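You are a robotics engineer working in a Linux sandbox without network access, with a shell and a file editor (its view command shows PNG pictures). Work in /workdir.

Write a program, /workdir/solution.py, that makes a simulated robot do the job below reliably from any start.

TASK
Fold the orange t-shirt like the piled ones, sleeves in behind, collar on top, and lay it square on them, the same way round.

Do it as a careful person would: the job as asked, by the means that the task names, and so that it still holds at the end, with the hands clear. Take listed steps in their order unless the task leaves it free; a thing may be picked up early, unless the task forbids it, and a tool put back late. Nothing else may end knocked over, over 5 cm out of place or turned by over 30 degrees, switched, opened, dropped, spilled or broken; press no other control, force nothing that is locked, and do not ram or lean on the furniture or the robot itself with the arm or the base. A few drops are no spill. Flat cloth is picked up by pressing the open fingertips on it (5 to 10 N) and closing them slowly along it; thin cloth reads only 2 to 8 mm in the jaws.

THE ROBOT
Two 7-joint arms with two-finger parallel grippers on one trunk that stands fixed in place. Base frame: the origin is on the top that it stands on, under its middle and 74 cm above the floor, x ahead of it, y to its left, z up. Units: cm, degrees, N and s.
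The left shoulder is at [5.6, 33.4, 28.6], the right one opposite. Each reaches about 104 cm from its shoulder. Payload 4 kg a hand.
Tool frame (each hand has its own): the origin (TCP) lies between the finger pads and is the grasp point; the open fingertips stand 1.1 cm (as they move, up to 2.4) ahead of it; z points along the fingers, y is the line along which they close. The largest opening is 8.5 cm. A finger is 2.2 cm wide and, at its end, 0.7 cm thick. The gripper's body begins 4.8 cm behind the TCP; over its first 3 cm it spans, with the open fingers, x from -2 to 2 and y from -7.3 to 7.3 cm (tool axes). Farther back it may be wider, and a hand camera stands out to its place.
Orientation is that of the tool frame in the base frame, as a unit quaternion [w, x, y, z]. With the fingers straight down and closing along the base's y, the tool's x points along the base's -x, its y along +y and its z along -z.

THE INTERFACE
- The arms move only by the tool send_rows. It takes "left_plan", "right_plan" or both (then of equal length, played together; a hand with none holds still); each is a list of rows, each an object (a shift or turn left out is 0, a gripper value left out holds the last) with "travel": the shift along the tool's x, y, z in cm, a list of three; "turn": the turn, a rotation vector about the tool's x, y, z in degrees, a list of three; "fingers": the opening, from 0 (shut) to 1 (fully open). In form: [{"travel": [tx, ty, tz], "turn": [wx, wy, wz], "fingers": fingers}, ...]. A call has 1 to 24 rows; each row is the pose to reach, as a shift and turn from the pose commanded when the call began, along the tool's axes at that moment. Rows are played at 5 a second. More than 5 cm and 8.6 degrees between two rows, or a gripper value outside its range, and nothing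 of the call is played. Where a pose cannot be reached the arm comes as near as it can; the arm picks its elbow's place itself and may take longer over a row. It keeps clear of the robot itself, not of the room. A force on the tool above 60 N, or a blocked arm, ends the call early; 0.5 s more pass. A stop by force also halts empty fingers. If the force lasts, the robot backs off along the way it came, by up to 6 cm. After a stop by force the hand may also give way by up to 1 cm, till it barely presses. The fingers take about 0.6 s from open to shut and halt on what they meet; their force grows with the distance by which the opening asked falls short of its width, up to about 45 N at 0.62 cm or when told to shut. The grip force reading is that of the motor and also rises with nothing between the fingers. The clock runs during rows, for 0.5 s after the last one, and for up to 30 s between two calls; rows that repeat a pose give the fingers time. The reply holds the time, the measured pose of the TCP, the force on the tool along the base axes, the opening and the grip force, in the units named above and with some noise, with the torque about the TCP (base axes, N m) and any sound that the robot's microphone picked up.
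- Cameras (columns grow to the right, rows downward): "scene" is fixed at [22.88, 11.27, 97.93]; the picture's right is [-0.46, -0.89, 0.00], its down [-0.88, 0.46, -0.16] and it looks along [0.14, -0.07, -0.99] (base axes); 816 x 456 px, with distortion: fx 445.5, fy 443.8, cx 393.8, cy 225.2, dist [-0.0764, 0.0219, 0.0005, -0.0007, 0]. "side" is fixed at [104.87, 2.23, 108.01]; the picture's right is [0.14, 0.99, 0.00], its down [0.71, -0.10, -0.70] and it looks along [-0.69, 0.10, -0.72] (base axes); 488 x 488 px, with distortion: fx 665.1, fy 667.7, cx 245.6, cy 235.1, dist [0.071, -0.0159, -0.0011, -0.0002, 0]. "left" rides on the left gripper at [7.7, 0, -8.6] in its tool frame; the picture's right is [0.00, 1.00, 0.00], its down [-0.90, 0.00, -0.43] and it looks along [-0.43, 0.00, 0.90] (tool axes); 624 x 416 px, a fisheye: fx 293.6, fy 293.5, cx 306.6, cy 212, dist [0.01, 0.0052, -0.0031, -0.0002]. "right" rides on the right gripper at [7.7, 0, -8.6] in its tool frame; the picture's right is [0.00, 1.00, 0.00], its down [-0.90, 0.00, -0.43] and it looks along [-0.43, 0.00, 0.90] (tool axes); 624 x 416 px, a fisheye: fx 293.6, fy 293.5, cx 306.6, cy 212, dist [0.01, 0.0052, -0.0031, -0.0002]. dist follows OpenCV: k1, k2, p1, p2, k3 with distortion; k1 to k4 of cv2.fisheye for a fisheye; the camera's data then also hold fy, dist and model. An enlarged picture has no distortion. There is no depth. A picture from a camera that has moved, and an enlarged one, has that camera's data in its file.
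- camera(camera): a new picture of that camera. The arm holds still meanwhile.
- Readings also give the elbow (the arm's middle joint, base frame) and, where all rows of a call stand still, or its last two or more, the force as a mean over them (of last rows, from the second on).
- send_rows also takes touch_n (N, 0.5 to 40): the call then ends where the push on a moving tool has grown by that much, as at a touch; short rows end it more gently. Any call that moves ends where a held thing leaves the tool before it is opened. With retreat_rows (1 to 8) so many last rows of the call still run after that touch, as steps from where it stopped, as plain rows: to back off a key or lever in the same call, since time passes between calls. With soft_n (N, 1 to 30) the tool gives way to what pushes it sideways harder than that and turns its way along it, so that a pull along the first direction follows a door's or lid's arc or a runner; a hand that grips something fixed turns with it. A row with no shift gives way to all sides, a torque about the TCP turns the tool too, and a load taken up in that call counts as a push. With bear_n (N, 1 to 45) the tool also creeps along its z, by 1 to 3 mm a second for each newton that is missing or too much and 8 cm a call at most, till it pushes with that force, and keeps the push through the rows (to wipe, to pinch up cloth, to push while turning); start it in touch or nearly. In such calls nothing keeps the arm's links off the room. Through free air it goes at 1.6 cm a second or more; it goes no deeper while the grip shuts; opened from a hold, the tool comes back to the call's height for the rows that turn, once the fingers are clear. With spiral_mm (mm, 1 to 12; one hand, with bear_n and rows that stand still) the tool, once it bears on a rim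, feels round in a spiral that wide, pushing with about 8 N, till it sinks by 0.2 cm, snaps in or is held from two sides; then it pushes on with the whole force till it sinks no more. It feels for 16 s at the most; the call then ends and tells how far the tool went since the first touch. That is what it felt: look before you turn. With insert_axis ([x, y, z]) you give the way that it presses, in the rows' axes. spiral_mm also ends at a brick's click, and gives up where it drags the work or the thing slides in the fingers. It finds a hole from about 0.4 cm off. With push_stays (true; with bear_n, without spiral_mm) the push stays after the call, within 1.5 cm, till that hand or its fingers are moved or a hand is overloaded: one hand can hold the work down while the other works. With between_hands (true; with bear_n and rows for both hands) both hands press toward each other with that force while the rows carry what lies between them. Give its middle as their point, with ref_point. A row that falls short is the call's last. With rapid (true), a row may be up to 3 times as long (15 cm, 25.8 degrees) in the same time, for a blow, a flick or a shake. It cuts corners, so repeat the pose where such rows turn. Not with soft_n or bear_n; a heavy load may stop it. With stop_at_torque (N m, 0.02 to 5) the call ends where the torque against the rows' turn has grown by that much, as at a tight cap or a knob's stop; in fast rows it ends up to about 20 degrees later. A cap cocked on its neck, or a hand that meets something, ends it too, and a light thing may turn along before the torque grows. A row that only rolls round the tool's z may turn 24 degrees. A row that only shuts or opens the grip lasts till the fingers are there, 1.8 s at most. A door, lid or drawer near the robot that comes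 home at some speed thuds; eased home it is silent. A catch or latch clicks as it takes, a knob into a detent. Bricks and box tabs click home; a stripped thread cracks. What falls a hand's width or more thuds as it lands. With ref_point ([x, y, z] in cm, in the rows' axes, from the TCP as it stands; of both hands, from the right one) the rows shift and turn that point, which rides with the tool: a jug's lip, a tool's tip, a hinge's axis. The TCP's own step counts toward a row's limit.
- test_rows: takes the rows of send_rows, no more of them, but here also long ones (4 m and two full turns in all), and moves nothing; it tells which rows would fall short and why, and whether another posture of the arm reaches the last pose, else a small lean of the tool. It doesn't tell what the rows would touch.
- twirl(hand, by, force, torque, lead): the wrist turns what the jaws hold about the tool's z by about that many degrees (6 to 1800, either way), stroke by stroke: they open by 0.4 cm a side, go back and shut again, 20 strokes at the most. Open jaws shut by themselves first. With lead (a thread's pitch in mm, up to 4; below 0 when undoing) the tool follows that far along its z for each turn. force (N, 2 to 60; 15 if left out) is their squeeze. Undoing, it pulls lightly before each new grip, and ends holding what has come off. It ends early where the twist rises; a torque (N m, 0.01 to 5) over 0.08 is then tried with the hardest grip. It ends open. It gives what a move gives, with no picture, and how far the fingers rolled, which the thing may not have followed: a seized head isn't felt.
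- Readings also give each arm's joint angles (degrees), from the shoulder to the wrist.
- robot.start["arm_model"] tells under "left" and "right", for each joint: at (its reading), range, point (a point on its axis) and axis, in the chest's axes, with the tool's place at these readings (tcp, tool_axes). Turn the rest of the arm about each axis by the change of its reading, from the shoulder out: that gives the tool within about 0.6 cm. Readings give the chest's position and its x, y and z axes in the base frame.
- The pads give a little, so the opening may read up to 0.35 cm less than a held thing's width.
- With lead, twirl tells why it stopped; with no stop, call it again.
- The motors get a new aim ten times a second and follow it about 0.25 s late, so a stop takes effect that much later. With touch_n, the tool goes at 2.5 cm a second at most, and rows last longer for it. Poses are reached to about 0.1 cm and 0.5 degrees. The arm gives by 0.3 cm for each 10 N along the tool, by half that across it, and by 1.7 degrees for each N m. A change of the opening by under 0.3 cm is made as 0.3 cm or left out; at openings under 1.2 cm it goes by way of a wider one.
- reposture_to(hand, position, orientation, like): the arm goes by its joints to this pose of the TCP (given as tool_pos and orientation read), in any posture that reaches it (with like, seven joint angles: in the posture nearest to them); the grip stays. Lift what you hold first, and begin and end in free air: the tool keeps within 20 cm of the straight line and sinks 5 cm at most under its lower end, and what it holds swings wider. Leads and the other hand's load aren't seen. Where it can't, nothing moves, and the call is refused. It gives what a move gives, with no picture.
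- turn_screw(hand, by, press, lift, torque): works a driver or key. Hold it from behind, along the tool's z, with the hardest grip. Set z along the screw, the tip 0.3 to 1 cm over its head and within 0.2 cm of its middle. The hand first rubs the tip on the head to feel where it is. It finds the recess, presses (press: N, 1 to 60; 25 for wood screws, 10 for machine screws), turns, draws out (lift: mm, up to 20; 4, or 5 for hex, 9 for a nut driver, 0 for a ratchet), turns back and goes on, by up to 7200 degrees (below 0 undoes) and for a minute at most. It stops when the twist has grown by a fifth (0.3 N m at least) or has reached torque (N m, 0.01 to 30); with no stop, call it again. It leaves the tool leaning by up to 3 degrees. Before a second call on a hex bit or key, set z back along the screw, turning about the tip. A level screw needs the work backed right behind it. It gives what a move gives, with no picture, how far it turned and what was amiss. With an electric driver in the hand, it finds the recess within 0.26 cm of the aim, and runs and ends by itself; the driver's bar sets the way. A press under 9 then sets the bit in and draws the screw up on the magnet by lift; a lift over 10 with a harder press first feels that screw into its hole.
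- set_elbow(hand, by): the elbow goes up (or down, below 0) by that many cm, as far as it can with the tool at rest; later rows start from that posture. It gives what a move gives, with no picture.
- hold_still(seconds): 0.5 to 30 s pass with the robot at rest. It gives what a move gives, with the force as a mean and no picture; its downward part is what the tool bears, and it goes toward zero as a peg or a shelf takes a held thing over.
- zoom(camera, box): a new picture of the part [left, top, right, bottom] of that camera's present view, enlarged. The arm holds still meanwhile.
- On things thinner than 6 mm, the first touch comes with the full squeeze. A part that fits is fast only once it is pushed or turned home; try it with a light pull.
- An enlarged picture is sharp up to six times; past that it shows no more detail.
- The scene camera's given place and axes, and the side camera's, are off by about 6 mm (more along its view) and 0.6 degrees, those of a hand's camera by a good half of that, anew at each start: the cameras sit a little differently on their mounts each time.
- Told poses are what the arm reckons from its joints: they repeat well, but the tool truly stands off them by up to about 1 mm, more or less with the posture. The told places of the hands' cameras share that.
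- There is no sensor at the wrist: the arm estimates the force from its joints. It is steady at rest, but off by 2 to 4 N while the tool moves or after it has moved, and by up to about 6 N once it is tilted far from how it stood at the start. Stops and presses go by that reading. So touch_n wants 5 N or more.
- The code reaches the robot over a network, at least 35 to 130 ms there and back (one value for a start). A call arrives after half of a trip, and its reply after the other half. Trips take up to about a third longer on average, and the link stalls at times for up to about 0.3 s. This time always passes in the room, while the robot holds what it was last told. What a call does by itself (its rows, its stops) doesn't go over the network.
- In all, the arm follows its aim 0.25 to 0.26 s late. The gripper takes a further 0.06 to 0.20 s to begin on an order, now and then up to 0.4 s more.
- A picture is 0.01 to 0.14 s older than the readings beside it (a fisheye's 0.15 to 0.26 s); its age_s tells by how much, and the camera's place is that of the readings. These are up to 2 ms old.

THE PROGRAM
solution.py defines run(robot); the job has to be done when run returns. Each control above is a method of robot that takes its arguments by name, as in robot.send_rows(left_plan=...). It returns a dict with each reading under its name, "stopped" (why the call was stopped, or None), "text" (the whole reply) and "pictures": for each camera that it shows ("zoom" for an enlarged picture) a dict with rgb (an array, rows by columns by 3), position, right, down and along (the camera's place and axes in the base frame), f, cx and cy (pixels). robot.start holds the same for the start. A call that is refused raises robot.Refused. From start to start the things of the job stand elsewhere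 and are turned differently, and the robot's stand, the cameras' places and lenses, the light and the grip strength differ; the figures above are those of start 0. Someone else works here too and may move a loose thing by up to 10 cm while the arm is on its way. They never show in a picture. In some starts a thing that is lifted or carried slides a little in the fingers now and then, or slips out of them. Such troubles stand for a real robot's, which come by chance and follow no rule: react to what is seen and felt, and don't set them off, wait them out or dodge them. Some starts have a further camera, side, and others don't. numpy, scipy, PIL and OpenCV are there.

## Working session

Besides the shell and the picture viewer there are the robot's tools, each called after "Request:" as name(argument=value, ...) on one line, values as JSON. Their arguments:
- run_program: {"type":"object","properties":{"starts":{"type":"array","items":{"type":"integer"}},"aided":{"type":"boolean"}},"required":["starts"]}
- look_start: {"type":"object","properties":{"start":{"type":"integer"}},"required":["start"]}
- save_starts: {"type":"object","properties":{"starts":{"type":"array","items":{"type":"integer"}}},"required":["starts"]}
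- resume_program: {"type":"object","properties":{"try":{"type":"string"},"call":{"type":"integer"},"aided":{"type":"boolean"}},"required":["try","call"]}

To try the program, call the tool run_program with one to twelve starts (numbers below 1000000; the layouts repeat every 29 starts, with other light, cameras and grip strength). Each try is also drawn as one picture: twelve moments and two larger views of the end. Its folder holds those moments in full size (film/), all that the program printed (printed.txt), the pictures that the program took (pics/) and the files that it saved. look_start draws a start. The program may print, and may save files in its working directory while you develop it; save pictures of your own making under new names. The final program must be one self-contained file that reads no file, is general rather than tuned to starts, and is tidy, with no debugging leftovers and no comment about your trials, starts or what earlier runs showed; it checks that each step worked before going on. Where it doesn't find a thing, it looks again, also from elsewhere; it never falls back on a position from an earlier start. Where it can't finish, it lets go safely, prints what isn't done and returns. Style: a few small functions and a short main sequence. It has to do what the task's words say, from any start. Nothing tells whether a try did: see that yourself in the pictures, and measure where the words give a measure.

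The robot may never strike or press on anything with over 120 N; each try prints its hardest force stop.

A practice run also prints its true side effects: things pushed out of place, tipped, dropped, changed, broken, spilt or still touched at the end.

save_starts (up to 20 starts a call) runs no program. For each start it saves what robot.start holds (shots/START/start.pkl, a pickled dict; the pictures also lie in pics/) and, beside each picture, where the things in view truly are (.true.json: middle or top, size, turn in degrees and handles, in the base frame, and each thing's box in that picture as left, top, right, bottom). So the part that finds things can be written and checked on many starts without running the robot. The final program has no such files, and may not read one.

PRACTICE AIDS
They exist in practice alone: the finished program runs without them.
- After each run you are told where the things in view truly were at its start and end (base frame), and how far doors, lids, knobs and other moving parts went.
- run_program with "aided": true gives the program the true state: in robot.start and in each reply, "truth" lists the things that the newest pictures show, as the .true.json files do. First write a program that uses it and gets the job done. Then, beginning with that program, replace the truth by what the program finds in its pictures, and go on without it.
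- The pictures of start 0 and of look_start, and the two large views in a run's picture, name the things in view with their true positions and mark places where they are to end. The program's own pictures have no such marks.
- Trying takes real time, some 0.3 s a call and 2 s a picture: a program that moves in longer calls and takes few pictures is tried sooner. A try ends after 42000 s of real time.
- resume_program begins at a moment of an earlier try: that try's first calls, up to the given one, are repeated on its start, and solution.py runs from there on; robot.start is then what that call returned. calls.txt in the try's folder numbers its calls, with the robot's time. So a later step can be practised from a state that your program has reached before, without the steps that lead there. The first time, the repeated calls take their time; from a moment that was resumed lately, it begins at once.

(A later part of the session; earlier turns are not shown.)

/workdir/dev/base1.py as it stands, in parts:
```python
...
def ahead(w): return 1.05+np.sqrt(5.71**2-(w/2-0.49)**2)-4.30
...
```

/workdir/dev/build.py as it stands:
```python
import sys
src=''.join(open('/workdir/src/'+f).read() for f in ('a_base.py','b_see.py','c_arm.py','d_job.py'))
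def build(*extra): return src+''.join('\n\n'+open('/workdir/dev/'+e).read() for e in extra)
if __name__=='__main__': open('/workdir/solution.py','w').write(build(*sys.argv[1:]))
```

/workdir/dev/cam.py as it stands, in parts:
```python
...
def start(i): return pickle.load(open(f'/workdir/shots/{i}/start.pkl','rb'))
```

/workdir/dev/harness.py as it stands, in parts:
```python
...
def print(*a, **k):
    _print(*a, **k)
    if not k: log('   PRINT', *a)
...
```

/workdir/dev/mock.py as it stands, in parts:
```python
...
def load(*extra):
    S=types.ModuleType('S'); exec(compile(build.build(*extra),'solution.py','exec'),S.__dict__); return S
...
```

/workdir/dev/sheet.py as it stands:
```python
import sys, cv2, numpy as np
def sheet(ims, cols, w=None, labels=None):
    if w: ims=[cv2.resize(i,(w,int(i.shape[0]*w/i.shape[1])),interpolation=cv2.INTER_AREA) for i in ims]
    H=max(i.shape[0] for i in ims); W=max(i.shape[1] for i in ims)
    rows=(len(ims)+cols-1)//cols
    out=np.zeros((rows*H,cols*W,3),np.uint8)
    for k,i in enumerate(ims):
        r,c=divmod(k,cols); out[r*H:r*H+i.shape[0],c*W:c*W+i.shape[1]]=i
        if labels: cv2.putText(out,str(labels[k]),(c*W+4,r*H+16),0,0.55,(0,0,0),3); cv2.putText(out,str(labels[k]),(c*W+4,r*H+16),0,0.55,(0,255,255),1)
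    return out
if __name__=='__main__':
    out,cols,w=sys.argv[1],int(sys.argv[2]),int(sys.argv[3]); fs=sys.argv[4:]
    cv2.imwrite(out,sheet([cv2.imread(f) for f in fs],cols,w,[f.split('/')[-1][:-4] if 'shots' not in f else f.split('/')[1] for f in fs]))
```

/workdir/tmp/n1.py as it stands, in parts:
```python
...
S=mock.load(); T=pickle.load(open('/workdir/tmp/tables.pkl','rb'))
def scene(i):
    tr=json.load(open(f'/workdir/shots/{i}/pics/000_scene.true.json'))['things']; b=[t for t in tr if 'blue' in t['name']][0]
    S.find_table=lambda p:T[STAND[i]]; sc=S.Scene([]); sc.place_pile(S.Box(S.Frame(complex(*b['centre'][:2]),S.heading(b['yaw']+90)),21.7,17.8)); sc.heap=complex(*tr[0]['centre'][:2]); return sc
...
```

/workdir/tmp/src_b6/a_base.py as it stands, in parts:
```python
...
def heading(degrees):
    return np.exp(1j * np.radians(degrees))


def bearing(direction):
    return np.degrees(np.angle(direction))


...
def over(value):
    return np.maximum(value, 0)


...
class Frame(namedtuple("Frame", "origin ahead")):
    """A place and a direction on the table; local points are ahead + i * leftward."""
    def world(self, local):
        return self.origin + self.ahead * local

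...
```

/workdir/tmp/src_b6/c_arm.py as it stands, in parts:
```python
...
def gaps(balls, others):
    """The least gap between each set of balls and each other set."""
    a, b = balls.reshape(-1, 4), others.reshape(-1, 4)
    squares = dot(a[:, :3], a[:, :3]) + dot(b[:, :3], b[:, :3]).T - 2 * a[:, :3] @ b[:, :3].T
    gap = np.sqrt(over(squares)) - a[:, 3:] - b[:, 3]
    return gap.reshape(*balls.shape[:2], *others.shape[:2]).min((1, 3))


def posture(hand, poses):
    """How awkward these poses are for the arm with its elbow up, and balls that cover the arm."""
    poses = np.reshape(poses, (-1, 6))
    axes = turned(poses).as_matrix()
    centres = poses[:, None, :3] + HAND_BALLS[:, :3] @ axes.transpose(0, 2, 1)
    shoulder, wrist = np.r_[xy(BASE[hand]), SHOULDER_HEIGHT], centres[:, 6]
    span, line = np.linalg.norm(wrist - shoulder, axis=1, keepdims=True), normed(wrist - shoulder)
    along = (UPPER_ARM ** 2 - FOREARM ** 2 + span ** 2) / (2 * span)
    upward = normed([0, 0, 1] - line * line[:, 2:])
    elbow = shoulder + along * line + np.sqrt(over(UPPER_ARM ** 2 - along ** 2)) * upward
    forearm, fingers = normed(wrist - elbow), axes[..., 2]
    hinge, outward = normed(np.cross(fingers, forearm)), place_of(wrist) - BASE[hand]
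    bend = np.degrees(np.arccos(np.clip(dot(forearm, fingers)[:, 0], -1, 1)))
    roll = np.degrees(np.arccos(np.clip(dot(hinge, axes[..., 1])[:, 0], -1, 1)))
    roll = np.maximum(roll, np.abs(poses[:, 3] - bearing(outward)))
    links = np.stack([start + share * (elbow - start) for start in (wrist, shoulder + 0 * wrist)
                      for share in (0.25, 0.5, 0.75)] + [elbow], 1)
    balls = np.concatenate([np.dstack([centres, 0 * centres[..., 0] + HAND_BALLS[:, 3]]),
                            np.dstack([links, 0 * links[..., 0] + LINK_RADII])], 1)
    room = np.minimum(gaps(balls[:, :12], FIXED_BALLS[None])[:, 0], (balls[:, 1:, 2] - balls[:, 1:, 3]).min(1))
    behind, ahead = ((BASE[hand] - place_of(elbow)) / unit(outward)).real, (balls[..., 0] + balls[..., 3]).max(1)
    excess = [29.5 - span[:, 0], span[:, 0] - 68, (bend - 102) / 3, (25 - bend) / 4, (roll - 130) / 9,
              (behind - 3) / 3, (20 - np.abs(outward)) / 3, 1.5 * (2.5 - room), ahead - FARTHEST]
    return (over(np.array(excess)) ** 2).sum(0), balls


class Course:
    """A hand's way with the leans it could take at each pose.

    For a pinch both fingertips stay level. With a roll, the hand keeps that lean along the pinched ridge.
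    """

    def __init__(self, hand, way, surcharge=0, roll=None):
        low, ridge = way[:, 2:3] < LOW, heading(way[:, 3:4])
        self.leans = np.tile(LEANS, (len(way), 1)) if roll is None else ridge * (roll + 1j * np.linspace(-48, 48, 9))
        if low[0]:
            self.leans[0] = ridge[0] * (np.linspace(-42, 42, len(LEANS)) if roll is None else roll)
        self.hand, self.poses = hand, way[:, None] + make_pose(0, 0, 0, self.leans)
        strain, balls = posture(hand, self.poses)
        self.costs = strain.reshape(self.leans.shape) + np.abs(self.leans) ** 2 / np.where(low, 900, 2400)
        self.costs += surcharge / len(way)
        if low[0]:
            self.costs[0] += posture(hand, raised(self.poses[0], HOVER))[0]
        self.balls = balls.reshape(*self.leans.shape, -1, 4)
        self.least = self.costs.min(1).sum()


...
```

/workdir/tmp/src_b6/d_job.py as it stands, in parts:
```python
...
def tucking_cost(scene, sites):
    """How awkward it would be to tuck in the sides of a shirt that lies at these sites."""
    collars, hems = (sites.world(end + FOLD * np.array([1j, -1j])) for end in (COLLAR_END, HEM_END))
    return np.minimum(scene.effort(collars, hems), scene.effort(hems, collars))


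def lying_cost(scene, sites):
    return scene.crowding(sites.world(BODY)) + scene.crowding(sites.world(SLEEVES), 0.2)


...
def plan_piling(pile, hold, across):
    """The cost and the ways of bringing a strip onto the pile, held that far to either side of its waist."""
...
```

View /workdir/tmp/a.png

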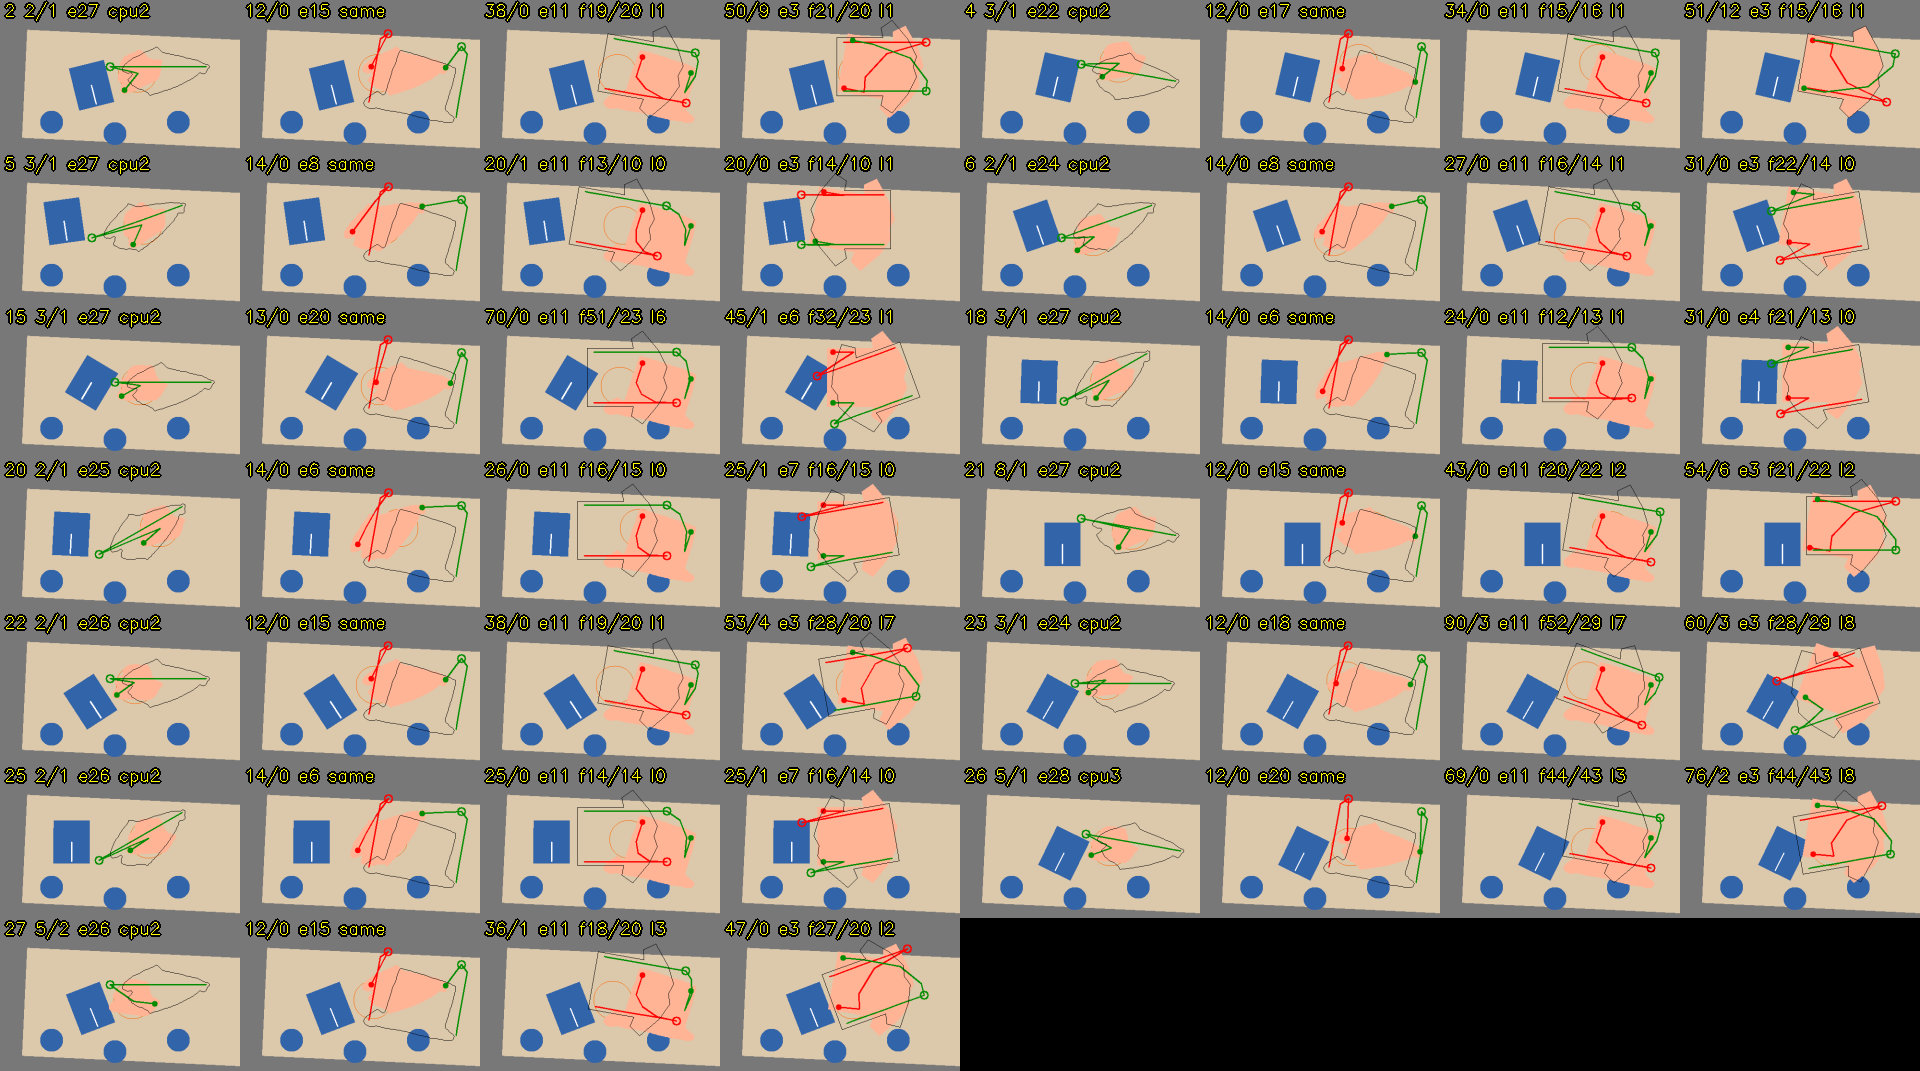

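```bash
cd /workdir; cat > tmp/k3.py <<'EOF'
import sys; sys.path.insert(0,'/workdir/dev'); sys.path.insert(0,'/workdir/tmp')
from n1 import *
def job(i):
    sc=scene(i); F,c=sc.folding; out=['== %d pile %s %.0f'%(i,np.round(sc.pile.frame.origin,1),S.bearing(sc.pile.frame.ahead))]
    for sel in (F.ahead[:,0].imag>0,F.ahead[:,0].imag<=0):
        out.append(' n=%d'%sel.sum())
        for k in [k for k in np.argsort(c) if sel[k]][:4]:
            f=S.Frame(F.origin[k,0],F.ahead[k,0]); f1=S.Frame(F.origin[k:k+1],F.ahead[k:k+1])
            p,w=S.plan_piling(sc.pile.frame,S.Frame(f.world(S.WAIST),f.ahead),S.STRIP-S.WAIST_INSET)
            st={h:S.posture(h,w[h]) for h in w}; g=[S.gaps(st['left'][1][j:j+1],st['right'][1][j:j+1])[0,0] for j in range(len(w['left']))]
            out.append('  %s %4.0f c%.0f lying %.1f tuck %.1f piling %.1f strain %s gaps %s lean %s'%(np.round(f.origin,1),S.bearing(f.ahead),c[k],S.lying_cost(sc,f1)[0],S.tucking_cost(sc,f),p,np.round(st['left'][0]+st['right'][0],1),np.round(g,1),[int(np.hypot(*w[h][0,4:])) for h in w]))
    return '\n'.join(out)
if __name__=='__main__':
    with Pool(2) as p: print('\n'.join(p.map(job,[int(a) for a in sys.argv[1:]])))
EOF
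python3 tmp/k3.py 15 23 26 21 2 22
```

```text
== 15 pile (29.7+12.2j) 149
 n=43
  (10-17.5j)  180 c23 lying 1.4 tuck 6.9 piling 15.0 strain [3.6 0.  0.  0.  0.  0.  0.  0. ] gaps [3.7 7.4 7.4 7.4 7.4 7.4 7.4 3.7] lean [40, 10]
  (10-12.5j)  170 c27 lying 8.8 tuck 4.0 piling 14.2 strain [2.9 0.  0.  0.  0.  0.  0.  0. ] gaps [3.7 7.4 7.4 7.4 7.4 7.4 7.4 3.7] lean [39, 9]
  (22.5+0j)  110 c33 lying 1.3 tuck 6.2 piling 25.6 strain [13.1  0.1  0.   0.   0.   0.   0.   0. ] gaps [3.7 7.2 7.  7.  7.2 7.2 7.2 3.7] lean [40, 10]
  (10-22.5j)  180 c34 lying 1.9 tuck 12.7 piling 19.2 strain [7.3 0.  0.1 0.  0.  0.  0.  0. ] gaps [3.7 7.4 7.4 7.4 7.4 7.4 7.4 3.7] lean [40, 10]
 n=37
  (32.5-42.5j)  -90 c54 lying 0.9 tuck 1.7 piling 51.6 strain [ 0.   0.   0.   0.  15.1 15.1  3.8  0.9] gaps [2.7 5.  9.1 8.9 9.3 9.3 9.3 6.6] lean [10, 20]
  (30-47.5j) -100 c56 lying 1.7 tuck 2.0 piling 52.3 strain [ 0.   0.   0.   0.6 15.1 15.1  3.8  0.9] gaps [2.5 4.6 9.1 8.9 9.3 9.3 9.3 6.6] lean [9, 19]
  (27.5-42.5j) -100 c56 lying 3.2 tuck 6.7 piling 46.5 strain [ 0.   0.   0.   0.  15.1 15.1  3.8  0.9] gaps [4.3 8.  9.1 8.9 9.3 9.3 9.3 6.6] lean [9, 19]
  (32.5-37.5j)  -90 c57 lying 5.7 tuck 4.8 piling 46.2 strain [ 0.   0.   0.   0.  14.9 15.   2.7  1.1] gaps [4.  8.2 8.2 7.9 8.6 8.6 8.6 4.8] lean [0, 30]
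== 23 pile (23.1+11.6j) 151
 n=42
  (10-20j)  180 c29 lying 3.3 tuck 9.0 piling 16.9 strain [5.1 0.  0.2 0.  0.  0.  0.  0. ] gaps [3.7 7.4 7.4 7.4 6.7 7.4 7.4 3.7] lean [40, 10]
  (10-12.5j)  160 c34 lying 13.0 tuck 2.8 piling 18.1 strain [6.2 0.  0.  0.  0.  0.  0.  0. ] gaps [3.7 7.4 7.  7.  7.  7.  7.  3.7] lean [40, 10]
  (22.5+0j)  110 c36 lying 8.1 tuck 2.8 piling 25.6 strain [13.1  0.1  0.   0.   0.   0.   0.   0. ] gaps [3.7 7.2 7.  7.  7.  7.2 7.2 3.7] lean [40, 10]
  (17.5-5j)  120 c37 lying 2.5 tuck 2.4 piling 32.3 strain [2.1 0.  0.  0.  0.  0.  0.  0. ] gaps [1.5 5.  5.  5.  4.6 5.  5.  3.5] lean [40, 20]
 n=38
  (25-45j) -110 c59 lying 6.6 tuck 8.8 piling 43.6 strain [8.  0.7 0.  0.  0.8 0.1 0.  0. ] gaps [1.5 4.2 7.1 5.9 5.9 6.6 6.6 4.9] lean [40, 0]
  (22.5-40j) -120 c61 lying 9.1 tuck 14.6 piling 37.1 strain [10.1  0.8  0.   0.   0.   0.2  0.   0. ] gaps [ 3.2  7.  10.   7.9  7.9  8.3 10.   6.4] lean [29, 20]
  (30-47.5j) -100 c61 lying 1.7 tuck 2.0 piling 57.2 strain [12.   3.6  0.   0.   0.8  0.1  0.   0. ] gaps [1.5 4.3 7.1 5.9 5.9 6.6 6.6 4.9] lean [39, 0]
  (30-42.5j) -110 c63 lying 14.9 tuck 6.4 piling 41.3 strain [5.3 0.6 0.  1.3 0.8 0.1 0.  0. ] gaps [1.5 6.2 8.3 5.8 5.9 6.6 6.6 4.9] lean [40, 0]
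== 26 pile (23.7+5.8j) 154
 n=43
  (10-22.5j)  180 c43 lying 10.5 tuck 12.7 piling 20.2 strain [7.3 0.  0.  0.  0.  0.  0.  0. ] gaps [3.7 7.4 7.  7.  7.  7.2 7.2 3.7] lean [40, 10]
  (17.5-7.5j)  120 c47 lying 9.4 tuck 6.0 piling 31.8 strain [2.5 0.2 0.3 0.  0.  0.  0.  0. ] gaps [1.5 5.  4.5 5.  5.  4.7 4.7 4.4] lean [40, 20]
  (15-12.5j)  130 c52 lying 18.0 tuck 1.0 piling 33.4 strain [3.  0.  0.9 0.  0.  0.  0.  0. ] gaps [1.5 5.  4.8 4.8 4.8 4.8 4.8 4.4] lean [40, 20]
  (10-20j)  160 c55 lying 10.2 tuck 13.9 piling 30.6 strain [2.2 0.  0.  0.  0.  0.  0.  0. ] gaps [1.5 5.  4.5 5.  5.  4.7 4.7 4.4] lean [40, 20]
 n=37
  (30-47.5j) -100 c48 lying 3.5 tuck 7.9 piling 36.2 strain [ 0.   0.   0.   0.   7.8 10.5  0.4  0.1] gaps [2.5 4.6 9.1 8.9 9.3 9.3 9.3 6. ] lean [9, 19]
  (25-52.5j) -110 c48 lying 6.1 tuck 3.5 piling 38.6 strain [ 0.   0.   0.   0.   7.8 10.5  0.4  0. ] gaps [2.  4.6 6.7 6.6 7.  7.  7.3 4.3] lean [0, 20]
  (25-47.5j) -110 c52 lying 9.4 tuck 11.1 piling 31.0 strain [ 0.   0.   0.   0.   7.8 10.5  0.4  0.1] gaps [3.7 7.1 9.1 8.6 9.3 9.3 9.3 6. ] lean [10, 20]
  (35-42.5j)  -80 c52 lying 7.8 tuck 3.8 piling 40.1 strain [ 0.   0.   0.1  0.   7.8 10.5  0.4  0. ] gaps [2.  6.8 6.4 6.5 7.  7.  7.3 4.3] lean [0, 20]
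== 21 pile (25.3+6.5j) 180
 n=46
  (10-22.5j)  180 c28 lying 5.9 tuck 12.7 piling 9.0 strain [0. 0. 0. 0. 0. 0. 0. 0.] gaps [6.4 9.7 9.7 9.7 9.6 9.6 9.6 6.3] lean [10, 30]
  (10-27.5j)  180 c36 lying 6.1 tuck 22.0 piling 7.6 strain [0.  0.  0.  0.  0.  0.  0.  0.3] gaps [4.3 8.9 9.1 9.  8.5 8.5 8.9 4.5] lean [10, 20]
  (17.5-7.5j)  120 c45 lying 9.0 tuck 0.6 piling 35.4 strain [2.5 0.2 0.9 0.  0.  0.  0.  0. ] gaps [1.5 5.  4.8 4.8 4.9 4.9 4.7 4.2] lean [40, 20]
  (10-20j)  160 c50 lying 7.3 tuck 13.9 piling 28.7 strain [11.7  0.   0.   0.   0.3  0.   0.   0. ] gaps [6.  9.6 9.6 9.6 9.5 9.4 9.5 5.9] lean [0, 40]
 n=34
  (35-47.5j)  -90 c22 lying 1.5 tuck 1.4 piling 19.1 strain [0.  0.  0.  0.1 0.3 0.  0.  0. ] gaps [2.  6.7 6.7 6.7 6.2 6.2 6.4 3.2] lean [0, 20]
  (30-47.5j) -100 c22 lying 2.2 tuck 2.2 piling 17.9 strain [0.  0.  0.  0.1 0.3 0.  0.  0. ] gaps [2.  5.4 6.7 6.4 6.2 6.2 6.4 3.2] lean [0, 19]
  (25-50j) -110 c27 lying 5.1 tuck 4.4 piling 17.4 strain [0. 0. 0. 0. 1. 0. 0. 0.] gaps [ 4.2  5.7 10.  10.   9.9  9.9 10.   9.1] lean [29, 20]
  (27.5-55j) -110 c30 lying 6.6 tuck 5.8 piling 17.4 strain [0.  0.  0.  0.  0.6 0.  0.  0. ] gaps [2.1 7.6 7.  6.8 6.5 6.2 6.6 4.9] lean [10, 10]
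== 2 pile (25.3+12.2j) -166
 n=44
  (10-22.5j)  180 c24 lying 1.9 tuck 12.7 piling 8.9 strain [0.  0.  0.2 0.  0.5 0.  0.  0. ] gaps [6.4 9.7 9.7 9.7 9.7 9.7 9.7 6.6] lean [10, 30]
  (10-17.5j)  170 c29 lying 3.4 tuck 6.9 piling 19.1 strain [9.  0.  0.1 0.3 1.  0.2 0.  0. ] gaps [5.9 8.7 8.7 8.7 8.7 8.6 8.7 6.1] lean [19, 9]
  (10-12.5j)  160 c39 lying 10.4 tuck 2.8 piling 25.8 strain [14.1  0.   0.   0.   0.5  0.2  0.   0. ] gaps [5.9 8.7 8.7 8.7 8.7 8.6 8.7 6.1] lean [20, 10]
  (10-22.5j)  160 c41 lying 5.7 tuck 19.6 piling 15.3 strain [3.3 0.  0.1 0.1 0.  0.  0.  0. ] gaps [6.  9.6 9.6 9.6 8.7 8.7 9.1 5.7] lean [0, 40]
 n=36
  (30-45j) -100 c20 lying 0.7 tuck 2.6 piling 16.6 strain [0.  0.  0.  1.4 0.  0.  0.  0. ] gaps [3.5 6.5 8.9 9.1 9.4 9.4 8.9 4.5] lean [9, 19]
  (35-42.5j)  -90 c22 lying 1.3 tuck 1.0 piling 19.8 strain [0.  0.4 0.  0.  0.6 0.  0.  0. ] gaps [2.3 5.5 8.2 8.2 8.5 8.5 8.4 4.3] lean [0, 30]
  (30-40j) -100 c23 lying 4.7 tuck 5.3 piling 12.8 strain [0.  0.1 0.  0.1 0.6 0.  0.  0. ] gaps [4.  7.9 8.2 8.2 8.5 8.5 8.4 4.3] lean [0, 30]
  (35-47.5j)  -90 c23 lying 1.5 tuck 1.4 piling 20.2 strain [0.  0.  0.  0.3 0.  0.  0.  0. ] gaps [2.  6.7 6.7 6.7 6.5 6.5 6.5 4.1] lean [0, 20]
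== 22 pile (23+12.8j) -147
 n=44
  (10-20j)  180 c26 lying 1.7 tuck 9.0 piling 15.5 strain [2.1 0.  0.  0.  0.4 0.1 0.2 0. ] gaps [3.7 7.4 7.4 7.4 7.  7.  6.7 3.7] lean [10, 40]
  (10-25j)  180 c35 lying 4.6 tuck 16.8 piling 14.1 strain [0.  0.  0.  0.2 0.  1.4 0.  0. ] gaps [4.  8.5 8.5 8.5 8.  8.  8.  4.7] lean [0, 30]
  (10-20j)  160 c50 lying 7.2 tuck 13.9 piling 28.7 strain [11.7  0.   0.   0.1  0.4  0.1  0.2  0. ] gaps [3.7 7.4 7.4 7.4 7.  7.  6.7 3.7] lean [10, 40]
  (10-15j)  170 c51 lying 7.7 tuck 4.9 piling 38.0 strain [17.8  0.   0.   0.   0.4  0.1  0.2  0. ] gaps [3.7 7.4 7.4 7.4 7.  7.  6.7 3.7] lean [9, 39]
 n=36
  (30-45j) -100 c20 lying 0.8 tuck 2.6 piling 16.5 strain [0.  0.  0.  1.  0.4 0.  1.  0. ] gaps [3.5 6.5 9.1 8.9 9.1 9.1 9.1 5.2] lean [9, 19]
  (32.5-40j)  -90 c23 lying 2.4 tuck 4.0 piling 16.6 strain [0.  0.  0.  1.7 0.4 0.  1.  0. ] gaps [3.7 6.9 8.9 8.9 9.1 9.1 9.1 5.2] lean [10, 20]
  (35-45j)  -90 c24 lying 1.4 tuck 1.0 piling 21.3 strain [0.  0.  0.  0.5 0.4 0.  1.  0. ] gaps [2.1 5.1 6.9 6.9 7.6 7.6 8.1 4.7] lean [10, 10]
  (37.5-40j)  -80 c25 lying 1.7 tuck 1.7 piling 21.7 strain [0.  0.  0.  0.9 0.4 0.  1.  0. ] gaps [2.1 4.7 6.9 6.9 7.6 7.6 8.1 4.7] lean [10, 10]
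```

```bash
cd /workdir; cat dev/mock.py | cut -c1-260; python3 - <<'EOF'
import pickle
s=pickle.load(open('/workdir/shots/0/start.pkl','rb'))
print([ (j['range']) for j in s['arm_model']['left']['joints']] if 'joints' in s['arm_model']['left'] else s['arm_model']['left'])
EOF
```

```text
"""Runs the built program on the local cloth world."""
import os; os.environ['OMP_NUM_THREADS']='1'; os.environ['OPENBLAS_NUM_THREADS']='1'
import sys,pickle,json,time,types,numpy as np,cv2
sys.path.insert(0,'/workdir/dev'); cv2.setNumThreads(1)
from scipy.spatial.transform import Rotation as Rot
from multiprocessing import Pool
import cam,build,bench
from bench import Bench,P,CL,HANDS,xy,heading
from sheet import sheet
from ik import Arm
STAND={**{i:'A' for i in (0,1,3,7,8,10,11,13,14,16,17,19,24,28)},**{i:'B' for i in (2,4,5,6,15,18,20,21,22,23,25,26,27)},9:'C',12:'C'}
def load(*extra):
    S=types.ModuleType('S'); exec(compile(build.build(*extra),'solution.py','exec'),S.__dict__); return S
def heap(k,seed):
    f='/workdir/tmp/heap_%s_%d.pkl'%(''.join(c for c in str(k) if c.isalnum()),seed)
    if not os.path.exists(f):
        b=Bench(**k); b.posts=[]; b.c.flat(0,1,True); rng=np.random.default_rng(seed); g=-15+20.5j
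        b.pinch({'left':P(g,0,rng.uniform(-40,40))}); y=b.p['left'][3]; j=lambda:complex(*rng.normal(size=2))*4
        b.go({'left':P(np.array([g-8j,-15,-15+j(),-15+j(),-15+j(),-15,-15+16j]),[30,58,45,33,22,14,1.5],y+np.array([0,1,2,3,3,3,3])*rng.uniform(-40,40))})
        b.go({'left':b.p['left']+P(0,np.array([0,10]),0)},3); b.wait(1); pickle.dump(b.c.x.copy(),open(f,'wb'))
    return pickle.load(open(f,'rb'))
def rect(S,top):
    ring=S.outline(top); ring=ring[(ring.real>S.MAP.real.min()+1)&(np.abs(ring.imag)<88)&(ring.real<98)]; best=None
    for a in heading(np.arange(-45,45,.5)):
        q=xy(S.MAP[::2,::2][top[::2,::2]]/a); lo,hi=q.min(0),q.max(0); r=xy(ring/a); e=np.minimum(np.abs(r-lo),np.abs(r-hi)).min(1).mean()
        if best is None or e<best[0]: best=e,complex(*(lo+hi)/2)*a,a,*(hi-lo)/2
    return best[1:]
class Out(BaseException): pass
class Mock:
    class Refused(Exception): pass
    def __init__(s,S,i,k,layers,begin):
        s.S=S; s.start=pickle.load(open(f'/workdir/shots/{i%29}/start.pkl','rb')); s.st={a:v for a,v in s.start.items() if a!='pictures'}
        tr=json.load(open(f'/workdir/shots/{i%29}/pics/000_scene.true.json'))['things']; b=[t for t in tr if 'blue' in t['name']][0]
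        s.top,s.foreign=pickle.load(open('/workdir/tmp/tables.pkl','rb'))[STAND[i%29]]; S.find_table=lambda p:(s.top,s.foreign); S.from_above=s.above
        s.w=w=Bench(layers=layers,**k); w.pile=(complex(*b['centre'][:2]),heading(b['yaw']+90)); s.pile=S.Frame(*w.pile); w.top=rect(S,s.top); w.wall=73 if STAND[i%29]=='C' else None
        s.stand=STAND[i%29]; s.wa=np.degrees(np.angle(w.top[1]))%90+90
        o=tr[0]; ctr=complex(*o['centre'][:2]); tip=complex(*o['own_corners'][3][:2]); c=w.c
        c.x[:]=heap(k,i%4); z=c.x[:,0]+1j*c.x[:,1]; z-=z.mean(); s1=complex(*w.at(-15+22j)[:2])-complex(*c.x[:,:2].mean(0)); c.x[:,:2]=xy((z-s1)*S.unit(tip-ctr)/S.unit(s1)+tip+2*S.unit(tip-ctr))
        if begin=='flat':
            sc=S.Scene([]); sc.place_pile(S.Box(s.pile,22,18)); T=sc.folding[0]; j=sc.folding[1].argmin(); c.flat(T.origin[j,0],T.ahead[j,0],True)
        c.x[:,2]+=4.2*np.array([w.ground(p)>0 for p in c.x]); w.wait(1)
        s.arm={h:Arm(m) for h,m in s.start['arm_model'].items()}; s.q={h:np.radians(s.st[h+'_joint angles']) for h in HANDS}
        s.film=[]; s.worst={}; s.cpu=0; s.notes=[]; s.n=0; s.clock=time.process_time()
    def R(s,h): return Rot.from_quat(np.roll(s.st[h+'_orientation'],-1))
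    def begin(s):
        d=time.process_time()-s.clock; s.cpu+=d; s.w.wait(min(d,2)); s.st['stopped']=None; s.n+=1
        if s.w.t>s.TMAX: raise Out()
    def end(s,**k):
        for h,H in s.w.h.items():
            s.st[h+'_tool_pos']=list(H.goal[:,3]); s.st[h+'_orientation']=list(np.roll(Rot.from_matrix(H.goal[:,:3]).as_quat(),1)); s.st[h+'_grip_width']=min(.05+.3*H.layers,1) if H.grab else H.w
        for h in HANDS: s.st[h+'_joint angles']=list(np.degrees(s.q[h]))
        s.st['time_s']=s.w.t; s.clock=time.process_time(); return dict(s.st,text='',**k)
    def reposture_to(s,hand,position,orientation,like=None):
        s.begin(); s.w.h[hand].set(np.array(position),Rot.from_quat(np.roll(orientation,-1))); s.w.t+=4; q=np.radians(like); R=Rot.from_quat(np.roll(orientation,-1)).as_matrix()
        if s.n>3: s.notes.append('~%s%s%d'%(hand[0],s.where()[-3][:4],np.degrees(s.q[hand][2])))
        q=min((q+np.eye(7)[6]*a for a in np.arange(-2.8,2.9,.4)),key=lambda q:np.linalg.norm(s.arm[hand].fk(q)[1]-R))
        for _ in range(40): q=s.arm[hand].step(q,np.array(position),R,bias=lambda q,a:-.3*np.eye(7)[2]*q[2])
        s.q[hand]=q; return s.end()
    def hold_still(s,seconds): s.begin(); s.w.wait(seconds); return s.end()
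    def audit(s,goal):
        S=s.S; B={}; st=dict(s.st)
        for h,(p,R,_) in goal.items(): st[h+'_tool_pos']=p; st[h+'_orientation']=np.roll(R.as_quat(),1)
        for h in S.HANDS:
            r=S.Rig.__new__(S.Rig); r.state=st; r.yaw={h:S.bearing(complex(*(st[h+'_tool_pos']-r.tool(h)[1].apply([0,0,31]))[:2])-S.BASE[h])}; Q=r.pose(h); k,B[h]=S.posture(h,Q); s.note('strain',k[0],(h,Q.round()))
            if s.w.wall: s.note('wall',B[h][0,:10,0].max()+3,h)
        s.note('clash',-S.gaps(B['left'],B['right'])[0,0],'')
    def audit2(s):
        B={}
        for h in HANDS:
            p,R,_,J=s.arm[h].fk(s.q[h]); hb=s.S.HAND_BALLS; L=np.array([a+t*(J[3]-a) for a in (J[5],J[1]) for t in (.25,.5,.75,1)])
            B[h]=np.r_[np.c_[p+2.4*R[:,2]+hb[:,:3]@R.T,hb[:,3]],np.c_[L,np.full(8,5.2)]][None]
            z=B[h][0,:,0]+1j*B[h][0,:,1]
            if s.stand=='A': s.note('back',((z-(6+33j))/heading(s.wa)).real.max()+5.2,h[0])
            s.note('post',-s.S.gaps(B[h][:,:13],s.S.FIXED_BALLS[None])[0,0],h[0])
        s.note('meet',-s.S.gaps(B['left'],B['right'])[0,0],'')
    def where(s):
        f=sys._getframe(1); st=[]
        while f:
            if f.f_code.co_filename=='solution.py' and f.f_code.co_name not in ('call','move','run','lay_flat','picture'): st.append(f.f_code.co_name[:6])
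            f=f.f_back
        return st[::-1]
    def note(s,k,v,what):
        if v<={'strain':8,'wall':70,'clash':-1,'elbow':80,'limit':-.5,'back':19,'meet':-1.5,'post':0}[k]: return
        k=k[0]+':'+'/'.join(s.where()[-3:])
        if v>s.worst.get(k,(-99,))[0]: s.worst[k]=(round(float(v)),s.n,what if isinstance(what,str) else what[0][0]+str(what[1].astype(int).tolist()).replace(' ',''))
    def send_rows(s,left_plan=None,right_plan=None,touch_n=None,bear_n=None,**k):
        s.begin(); plans={h:p for h,p in (('left',left_plan),('right',right_plan)) if p}; json.dumps(plans)
        assert len({len(p) for p in plans.values()})==1 and all(len(p)<=24 for p in plans.values())
        base={h:(np.array(s.st[h+'_tool_pos']),s.R(h)) for h in plans}; last=dict(base); R_=[]
        for rows in zip(*plans.values()):
            goal={}
            for h,r in zip(plans,rows):
                p0,R0=base[h]; p=p0+R0.apply(r['travel']); R=R0*Rot.from_rotvec(r['turn'],degrees=True); a,Ra=last[h]; last[h]=p,R
                assert np.linalg.norm(p-a)<=5 and np.degrees((Ra.inv()*R).magnitude())<=8.6,(p-a,np.degrees((Ra.inv()*R).magnitude())); assert 0<=r.get('fingers',0)<=1
                goal[h]=(p,R,r['fingers']*8.5 if 'fingers' in r else None)
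            R_.append(goal); touch_n or s.audit(goal)
            for h,(p,R,_) in goal.items():
                q=s.q[h]=s.arm[h].step(s.q[h],p,R.as_matrix(),n=3); s.note('elbow',abs(np.degrees(q[2])),h[0]); m=np.degrees(np.maximum(q-s.arm[h].hi,s.arm[h].lo-q)); s.note('limit',m.max(),h[0]+str(m.argmax()+1))
            touch_n or s.audit2()
        if getattr(s.S,'SLIP',None) and s.op==s.S.SLIP[0] and s.w.h[s.S.SLIP[1]].grab and s.st[s.S.SLIP[1]+'_tool_pos'][2]>s.S.SLIP[2]: s.w.h[s.S.SLIP[1]].grab=None; s.w.h[s.S.SLIP[1]].w=0; s.S.SLIP=None; R_=R_[:1]
        had={h for h,H in s.w.h.items() if H.grab}
        if s.w.play(R_,bool(touch_n)): s.st['stopped']='touch'
        for h,H in s.w.h.items():
            if H.grab and h not in had: s.notes.append('%s@%s'%(h[0],str(np.unique(np.round(H.grab[4]/5)*5)[:3]).replace(' ','').replace('.','')))
        return s.end()
    def camera(s,camera):
        s.begin()
        if camera in ('scene','side'): return s.end(pictures={})
        R=s.R(camera); pic={k:v for k,v in s.start['pictures'][camera].items() if k!='rgb'}
        pic.update(position=np.array(s.st[camera+'_tool_pos'])+R.apply([7.7,0,-8.6]),right=R.apply([0,1,0]),down=R.apply([-.902,0,-.431]),along=R.apply([-.431,0,.902]),x=s.w.c.x.copy())
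        if pic['position'][2]>35 and (not s.film or np.abs(s.lastx-pic['x']).max()>1.5): s.shot(); s.lastx=pic['x']
        s.end(); return dict(pictures={camera:pic},text='',stopped=None)
    def shot(s):
        pic=dict(position=np.array([30,0,3000.]),x=s.w.c.x); im=s.above(pic,0,False)[...,::-1]
        o=(s.w.c.x.max(0)+s.w.c.x.min(0))/2; r,c=int(np.clip((o[0]+20)*4,140,340)),int(np.clip((o[1]+90)*4,140,580))
        s.film.append((im[r-140:r+140,c-140:c+140][::-1,::-1].copy(),'%d %s'%(s.n,s.op+('x%d'%s.w.c.crossings())*bool(s.w.c.crossings()))))
    op=''
    def above(s,pic,height,clip=True):
        S=s.S; im=np.where(s.top[...,None],np.uint8([190,165,120]),np.uint8([150,135,115])); C=pic['position']; c=s.w.c
        def px(Q): q=C+(Q-C)*((C[2]-height)/np.maximum(C[2]-Q[...,2:],1)); return (q[...,1::-1]-[-90,-20])*4
        shape=s.pile.world(np.array([-11.2-9.2j,-11.2+9.2j,9.5+9.2j,11.2+5.3j,9.3+2j,9.3-2j,11.2-5.3j,9.5-9.2j])); cv2.fillPoly(im,[np.rint(4*px(np.c_[xy(shape),np.full(8,3.)])).astype(np.int32)],(50,100,170),shift=2)
        x=pic['x']; m,uv,n,front,pos=c.draw(np.c_[px(x),x[:,2]],480,720,x); col=c.colours(uv,n,front,pos); ok=(pos[:,2]>-1)|~s.top[m]; col=np.where(ok[:,None],col,im[m]); im[m]=col
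        Z=np.zeros(m.shape,np.float32); Z[m]=pos[:,2]; ao=np.clip(cv2.dilate(Z,np.ones((3,3)))-Z,0,1.2)*m; im=im*(1-.4*ao/1.2)[...,None]
        if clip:
            p=cam.project(pic,np.dstack([S.MAP.real,S.MAP.imag,np.full(S.MAP.shape,height)])[::2,::2]); ok=(p[...,0]>0)&(p[...,0]<624)&(p[...,1]>0)&(p[...,1]<416)&~((p[...,1]>290)&(np.abs(p[...,0]-307)<190))
            im=im*ok.repeat(2,0).repeat(2,1)[...,None]
        return im.astype(np.uint8)
    def score(s):
        b=s.w; uv,n,front,pos=b.heights(); q=(pos[:,0]+1j*pos[:,1]-b.pile[0])/b.pile[1]
        e=np.array([q.real.max()-11.45,-q.real.min()-11.45,q.imag.max()-9.45,-q.imag.min()-9.45]); top=front&(uv.real>-27)&(np.abs(uv.imag)<12)
        if top.sum()<10: return 'BAD none'
        lo,hi=np.percentile(q.imag[top],[1,99]); st=max(lo-q.imag.min(),q.imag.max()-hi); neck=(complex(*b.at(-1.7)[:2])-b.pile[0])/b.pile[1]
        ok=np.abs(e).max()<2.5 and abs(np.ptp(q.real)-22.9)<2.5 and abs(np.ptp(q.imag)-18.9)<2.5 and st<1.6 and abs(neck.imag)<2.5 and top.mean()>.85
        return '%s z%.1f L%.1f W%.1f s%.1f e%s top%.2f'%('GOOD' if ok else 'BAD',pos[:,2].max()-4.2,np.ptp(q.real),np.ptp(q.imag),st,str(e.round(1).tolist()).replace(' ',''),top.mean())
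def trial(i,kw):
    kw=dict(kw); V=kw.pop('V',0); k=CL[kw.pop('cloth',i%len(CL))]; layers=kw.pop('layers','all'); begin=kw.pop('begin',''); Mock.TMAX=kw.pop('TMAX',450); extra=kw.pop('extra',())
    S=load(*extra); S.__dict__.update(kw); m=Mock(S,i,k,layers,begin); t=time.time()
    S.print=lambda *a,**k:print(*a,**k) if k else m.notes.append('<'+' '.join(map(str,a))+'>')
    bc=S.broad_corner
    def bc2(scene,shirt):
        if m.n>20: return bc(scene,shirt)
        p=complex(*m.w.at(-15+22j)[:2]); return S.outermost(scene,shirt,lambda r:-np.abs(r-p))
    S.broad_corner=bc2; pinch=S.pinch; init=S.Rig.__init__
    def init2(r,robot): init(r,robot); m.rig=r
    S.Rig.__init__=init2
    def pinch2(rig,scene,ways,*a,**k):
        m.op=sys._getframe(1).f_code.co_name[:6]; m.w.layers=layers if m.op=='pile_u' else 'top'; m.w.c.p['ghost']=m.op!='pile_u'; m.notes.append('|%s %.0f/%.0f'%(m.op,m.cost,sum(S.posture(h,w)[0].sum() for h,w in ways.items()))); return pinch(rig,scene,ways,*
    S.pinch=pinch2; ch=S.cheapest
    def ch2(r):
        r=ch(r)
        if sys._getframe(1).f_code.co_name not in ('best_pair',): m.cost=r[0]
        return r
    S.cheapest=ch2
    if kw.get('STOP'):
        def stop(*a): m.notes.append('<FLAT>'); raise Out()
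        setattr(S,kw['STOP'],stop)
    try: S.run(m)
    except Out: m.notes.append('<TMAX>')
    except Exception:
        import traceback; traceback.print_exc(limit=-4)
    m.shot(); pickle.dump(m.film,open(f'/workdir/tmp/film{i}.pkl','wb'))
    print(i,STAND[i%29],m.score(),'t%d act%d cpu%.0f wall%d'%(m.w.t,m.w.active,m.cpu,time.time()-t),' '.join(n for n in m.notes if V or '@' not in n)[:400],('\n      '+' '.join('%s=%d#%d%s'%(k,*v) for k,v in m.worst.items())) if m.worst else '',flush=True)
def show(ids,cols=10,w=150,out='/workdir/tmp/a.png'):
    ims,labs=[],[]
    for i in ids:
        F=pickle.load(open(f'/workdir/tmp/film{i}.pkl','rb'))[:-1]; F=F+[(F[0][0]*0,'')]*(-len(F)%cols)
        ims+=[f for f,_ in F]; labs+=[('%d:'%i if j==0 else '')+l.split(' ')[-1] for j,(_,l) in enumerate(F)]
    cv2.imwrite(out,sheet(ims,cols,w,labs))
if __name__=='__main__':
    os.chdir('/workdir/tmp'); kw={a.split('=')[0]:eval(a.split('=',1)[1]) for a in sys.argv[1:] if '=' in a}; ids=[int(a) for a in sys.argv[1:] if '=' not in a]; cols=kw.pop('cols',10)
    with Pool(2,maxtasksperchild=1) as p: p.starmap(trial,[(i,kw) for i in ids],1)
    show(ids,cols,1500//cols)
{'at': [-43.37, 26.88, -71.52, 91.12, 25.76, 80.58, 149.47], 'range': [[-175.0, 175.0], [-126.0, 126.0], [-175.0, 175.0], [2.0, 145.0], [-175.0, 175.0], [-117.0, 117.0], [-175.0, 175.0]], 'point': [[6.0, 33.0, -12.83], [5.63, 33.39, 0.0], [12.11, 40.39, 18.77], [18.77, 46.4, 37.81], [36.24, 35.44, 34.73], [45.24, 30.11, 33.02], [45.27, 30.07, 16.28]], 'axis': [[0.0, 0.0, -1.0], [-0.6867, 0.727, 0.0], [0.3287, 0.3105, 0.8919], [0.3972, 0.8113, -0.4289], [0.8502, -0.5013, -0.1608], [0.5079, 0.8614, 0.0], [0.0024, -0.0014, -1.0]], 'slides': [False, False, False, False, False, False, False], 'tcp': [45.3, 30.05, 2.07], 'tool_axes':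 [[-1.0, -0.0002, -0.0024], [-0.0002, 1.0, -0.0014], [0.0024, -0.0014, -1.0]]}
```

```bash
cd /workdir; cat > tmp/k4.py <<'EOF'
import sys,inspect; sys.path.insert(0,'/workdir/dev'); sys.path.insert(0,'/workdir/tmp')
from n1 import *
import build
src=build.build(); a=src.index('def posture'); b=src.index('class Course'); exec(src[a:b].replace('def posture','def parts').replace("(over(np.array(excess)) ** 2).sum(0), balls","(over(np.array(excess)) ** 2),roll"),S.__dict__)
N='near far bend straight roll behind close room ahead'.split()
def show(sc,f):
    p,w=S.plan_piling(sc.pile.frame,S.Frame(f.world(S.WAIST),f.ahead),S.STRIP-S.WAIST_INSET); print(f.origin,round(S.bearing(f.ahead)),round(p,1))
    for h in w:
        e,roll=S.parts(h,w[h])
        for j in range(len(w[h])): print('   ',h,np.round(w[h][j]),'roll %.0f'%roll[j],{N[k]:round(e[k,j],1) for k in range(9) if e[k,j]>.3})
for i,o,a in ((15,32.5-42.5j,-90),(15,22.5,110),(26,30-47.5j,-100),(23,30-47.5j,-100)): show(scene(i),S.Frame(o,S.heading(a)))
EOF
python3 tmp/k4.py
```

```text
(32.5-42.5j) -90 51.6
    left [ 26. -20.   0.   0.  10.   0.] roll 85 {}
    left [ 27. -20.  20.   0.  22. -12.] roll 96 {}
    left [ 24.  -3.  32. -40.  17. -14.] roll 40 {}
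    left [ 22.  12.  32. -81. -20. -26.] roll 73 {}
    left [  22.   24.   29. -121.  -22.  -13.] roll 119 {}
    left [  22.   24.   26. -121.  -22.  -13.] roll 121 {}
    left [  31.   18.   16. -121.  -22.  -13.] roll 119 {}
    left [  41.   13.    7. -121.   -5.   -9.] roll 111 {}
    right [ 39. -20.   0.   0. -20.   0.] roll 17 {}
    right [ 38. -20.  20.   0. -32.   0.] roll 15 {}
    right [ 32. -11.  32. -40. -32.  12.] roll 60 {}
    right [ 24.   0.  32. -81. -17.  30.] roll 112 {}
    right [  16.   14.   29. -121.  -25.   52.] roll 165 {'roll': np.float64(15.1)}
    right [  16.   14.   26. -121.  -25.   52.] roll 165 {'roll': np.float64(15.1)}
    right [  25.    8.   16. -121.  -25.   52.] roll 147 {'roll': np.float64(3.8)}
    right [  34.    2.    7. -121.  -31.   42.] roll 139 {'roll': np.float64(0.9)}
22.5 110 25.6
    left [ 36. -19.   0.  20. -38. -14.] roll 62 {'room': np.float64(2.1)}
    left [ 36. -19.  20.  20. -45. -29.] roll 56 {}
    left [ 31.  -5.  32.  33. -44. -28.] roll 59 {}
    left [ 27.   9.  32.  46. -45. -29.] roll 58 {}
    left [ 22.  24.  29.  59. -37. -38.] roll 43 {}
    left [ 22.  24.  26.  59. -37. -38.] roll 43 {}
    left [ 31.  18.  16.  59. -37. -38.] roll 53 {}
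    left [ 41.  13.   7.  59. -21. -34.] roll 61 {}
    right [ 24. -24.   0.  20.  -9.  -3.] roll 6 {'near': np.float64(7.0), 'straight': np.float64(4.0)}
    right [ 25. -23.  20.  20.   6. -11.] roll 33 {}
    right [ 22. -11.  32.  33.   8.  -9.] roll 37 {}
    right [19.  1. 32. 46. 10. -7.] roll 35 {}
    right [16. 14. 29. 59.  1.  2.] roll 20 {}
    right [16. 14. 26. 59.  1.  2.] roll 20 {}
    right [25.  8. 16. 59.  1.  2.] roll 6 {}
    right [34.  2.  7. 59. -5. -9.] roll 7 {}
(30-47.5j) -100 36.2
    left [ 28. -24.   0. -10.  10.  -2.] roll 72 {}
    left [ 28. -24.  20. -10.  20. -16.] roll 80 {}
    left [ 23.  -9.  32. -45.  15. -16.] roll 37 {}
    left [ 19.   5.  32. -81. -20. -26.] roll 60 {}
    left [  15.   17.   29. -116.  -31.   -9.] roll 97 {}
    left [  15.   17.   26. -116.  -31.   -9.] roll 99 {}
    left [  25.   12.   16. -116.  -20.  -15.] roll 108 {}
    left [  35.    7.    7. -116.   -4.   -9.] roll 98 {}
    right [ 40. -26.   0. -10. -20.   3.] roll 16 {}
    right [ 40. -26.  20. -10. -32.   6.] roll 14 {}
    right [ 31. -17.  32. -45. -31.  14.] roll 56 {}
    right [ 21.  -7.  32. -81. -17.  30.] roll 104 {}
    right [  10.    6.   29. -116.  -29.   50.] roll 155 {'roll': np.float64(7.8)}
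    right [  10.    6.   26. -116.  -29.   50.] roll 155 {'near': np.float64(2.7), 'roll': np.float64(7.8)}
    right [  20.    1.   16. -116.  -29.   50.] roll 136 {'roll': np.float64(0.4)}
    right [  29.   -4.    7. -116.  -24.   34.] roll 133 {}
(30-47.5j) -100 57.2
    left [ 28. -24.   0. -10.  39.  -7.] roll 129 {}
    left [ 28. -24.  20. -10.  49. -21.] roll 136 {'roll': np.float64(0.5)}
    left [ 23.  -7.  32. -46.  45. -29.] roll 101 {}
    left [ 19.   9.  32. -83. -17. -55.] roll 113 {}
    left [  15.   23.   29. -119.  -46.  -34.] roll 138 {'roll': np.float64(0.8)}
    left [  15.   23.   26. -119.  -57.  -28.] roll 133 {}
    left [  24.   17.   16. -119.  -57.  -28.] roll 131 {}
    left [  34.   13.    7. -119.  -40.  -23.] roll 127 {}
    right [ 40. -26.   0. 170.   0.   0.] roll 159 {'straight': np.float64(1.9), 'roll': np.float64(10.1)}
    right [ 40. -26.  20. 170. -16. -22.] roll 146 {'roll': np.float64(3.1)}
    right [ 31. -15.  32. 134. -17.   0.] roll 107 {}
    right [ 20.  -2.  32.  97. -13.  10.] roll 52 {}
    right [ 9. 13. 29. 61. -5. 16.] roll 20 {}
    right [ 9. 13. 26. 61. -5. 16.] roll 20 {}
    right [19.  7. 16. 61. -5. 16.] roll 12 {}
    right [28.  2.  7. 61. 10. -6.] roll 21 {}
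```

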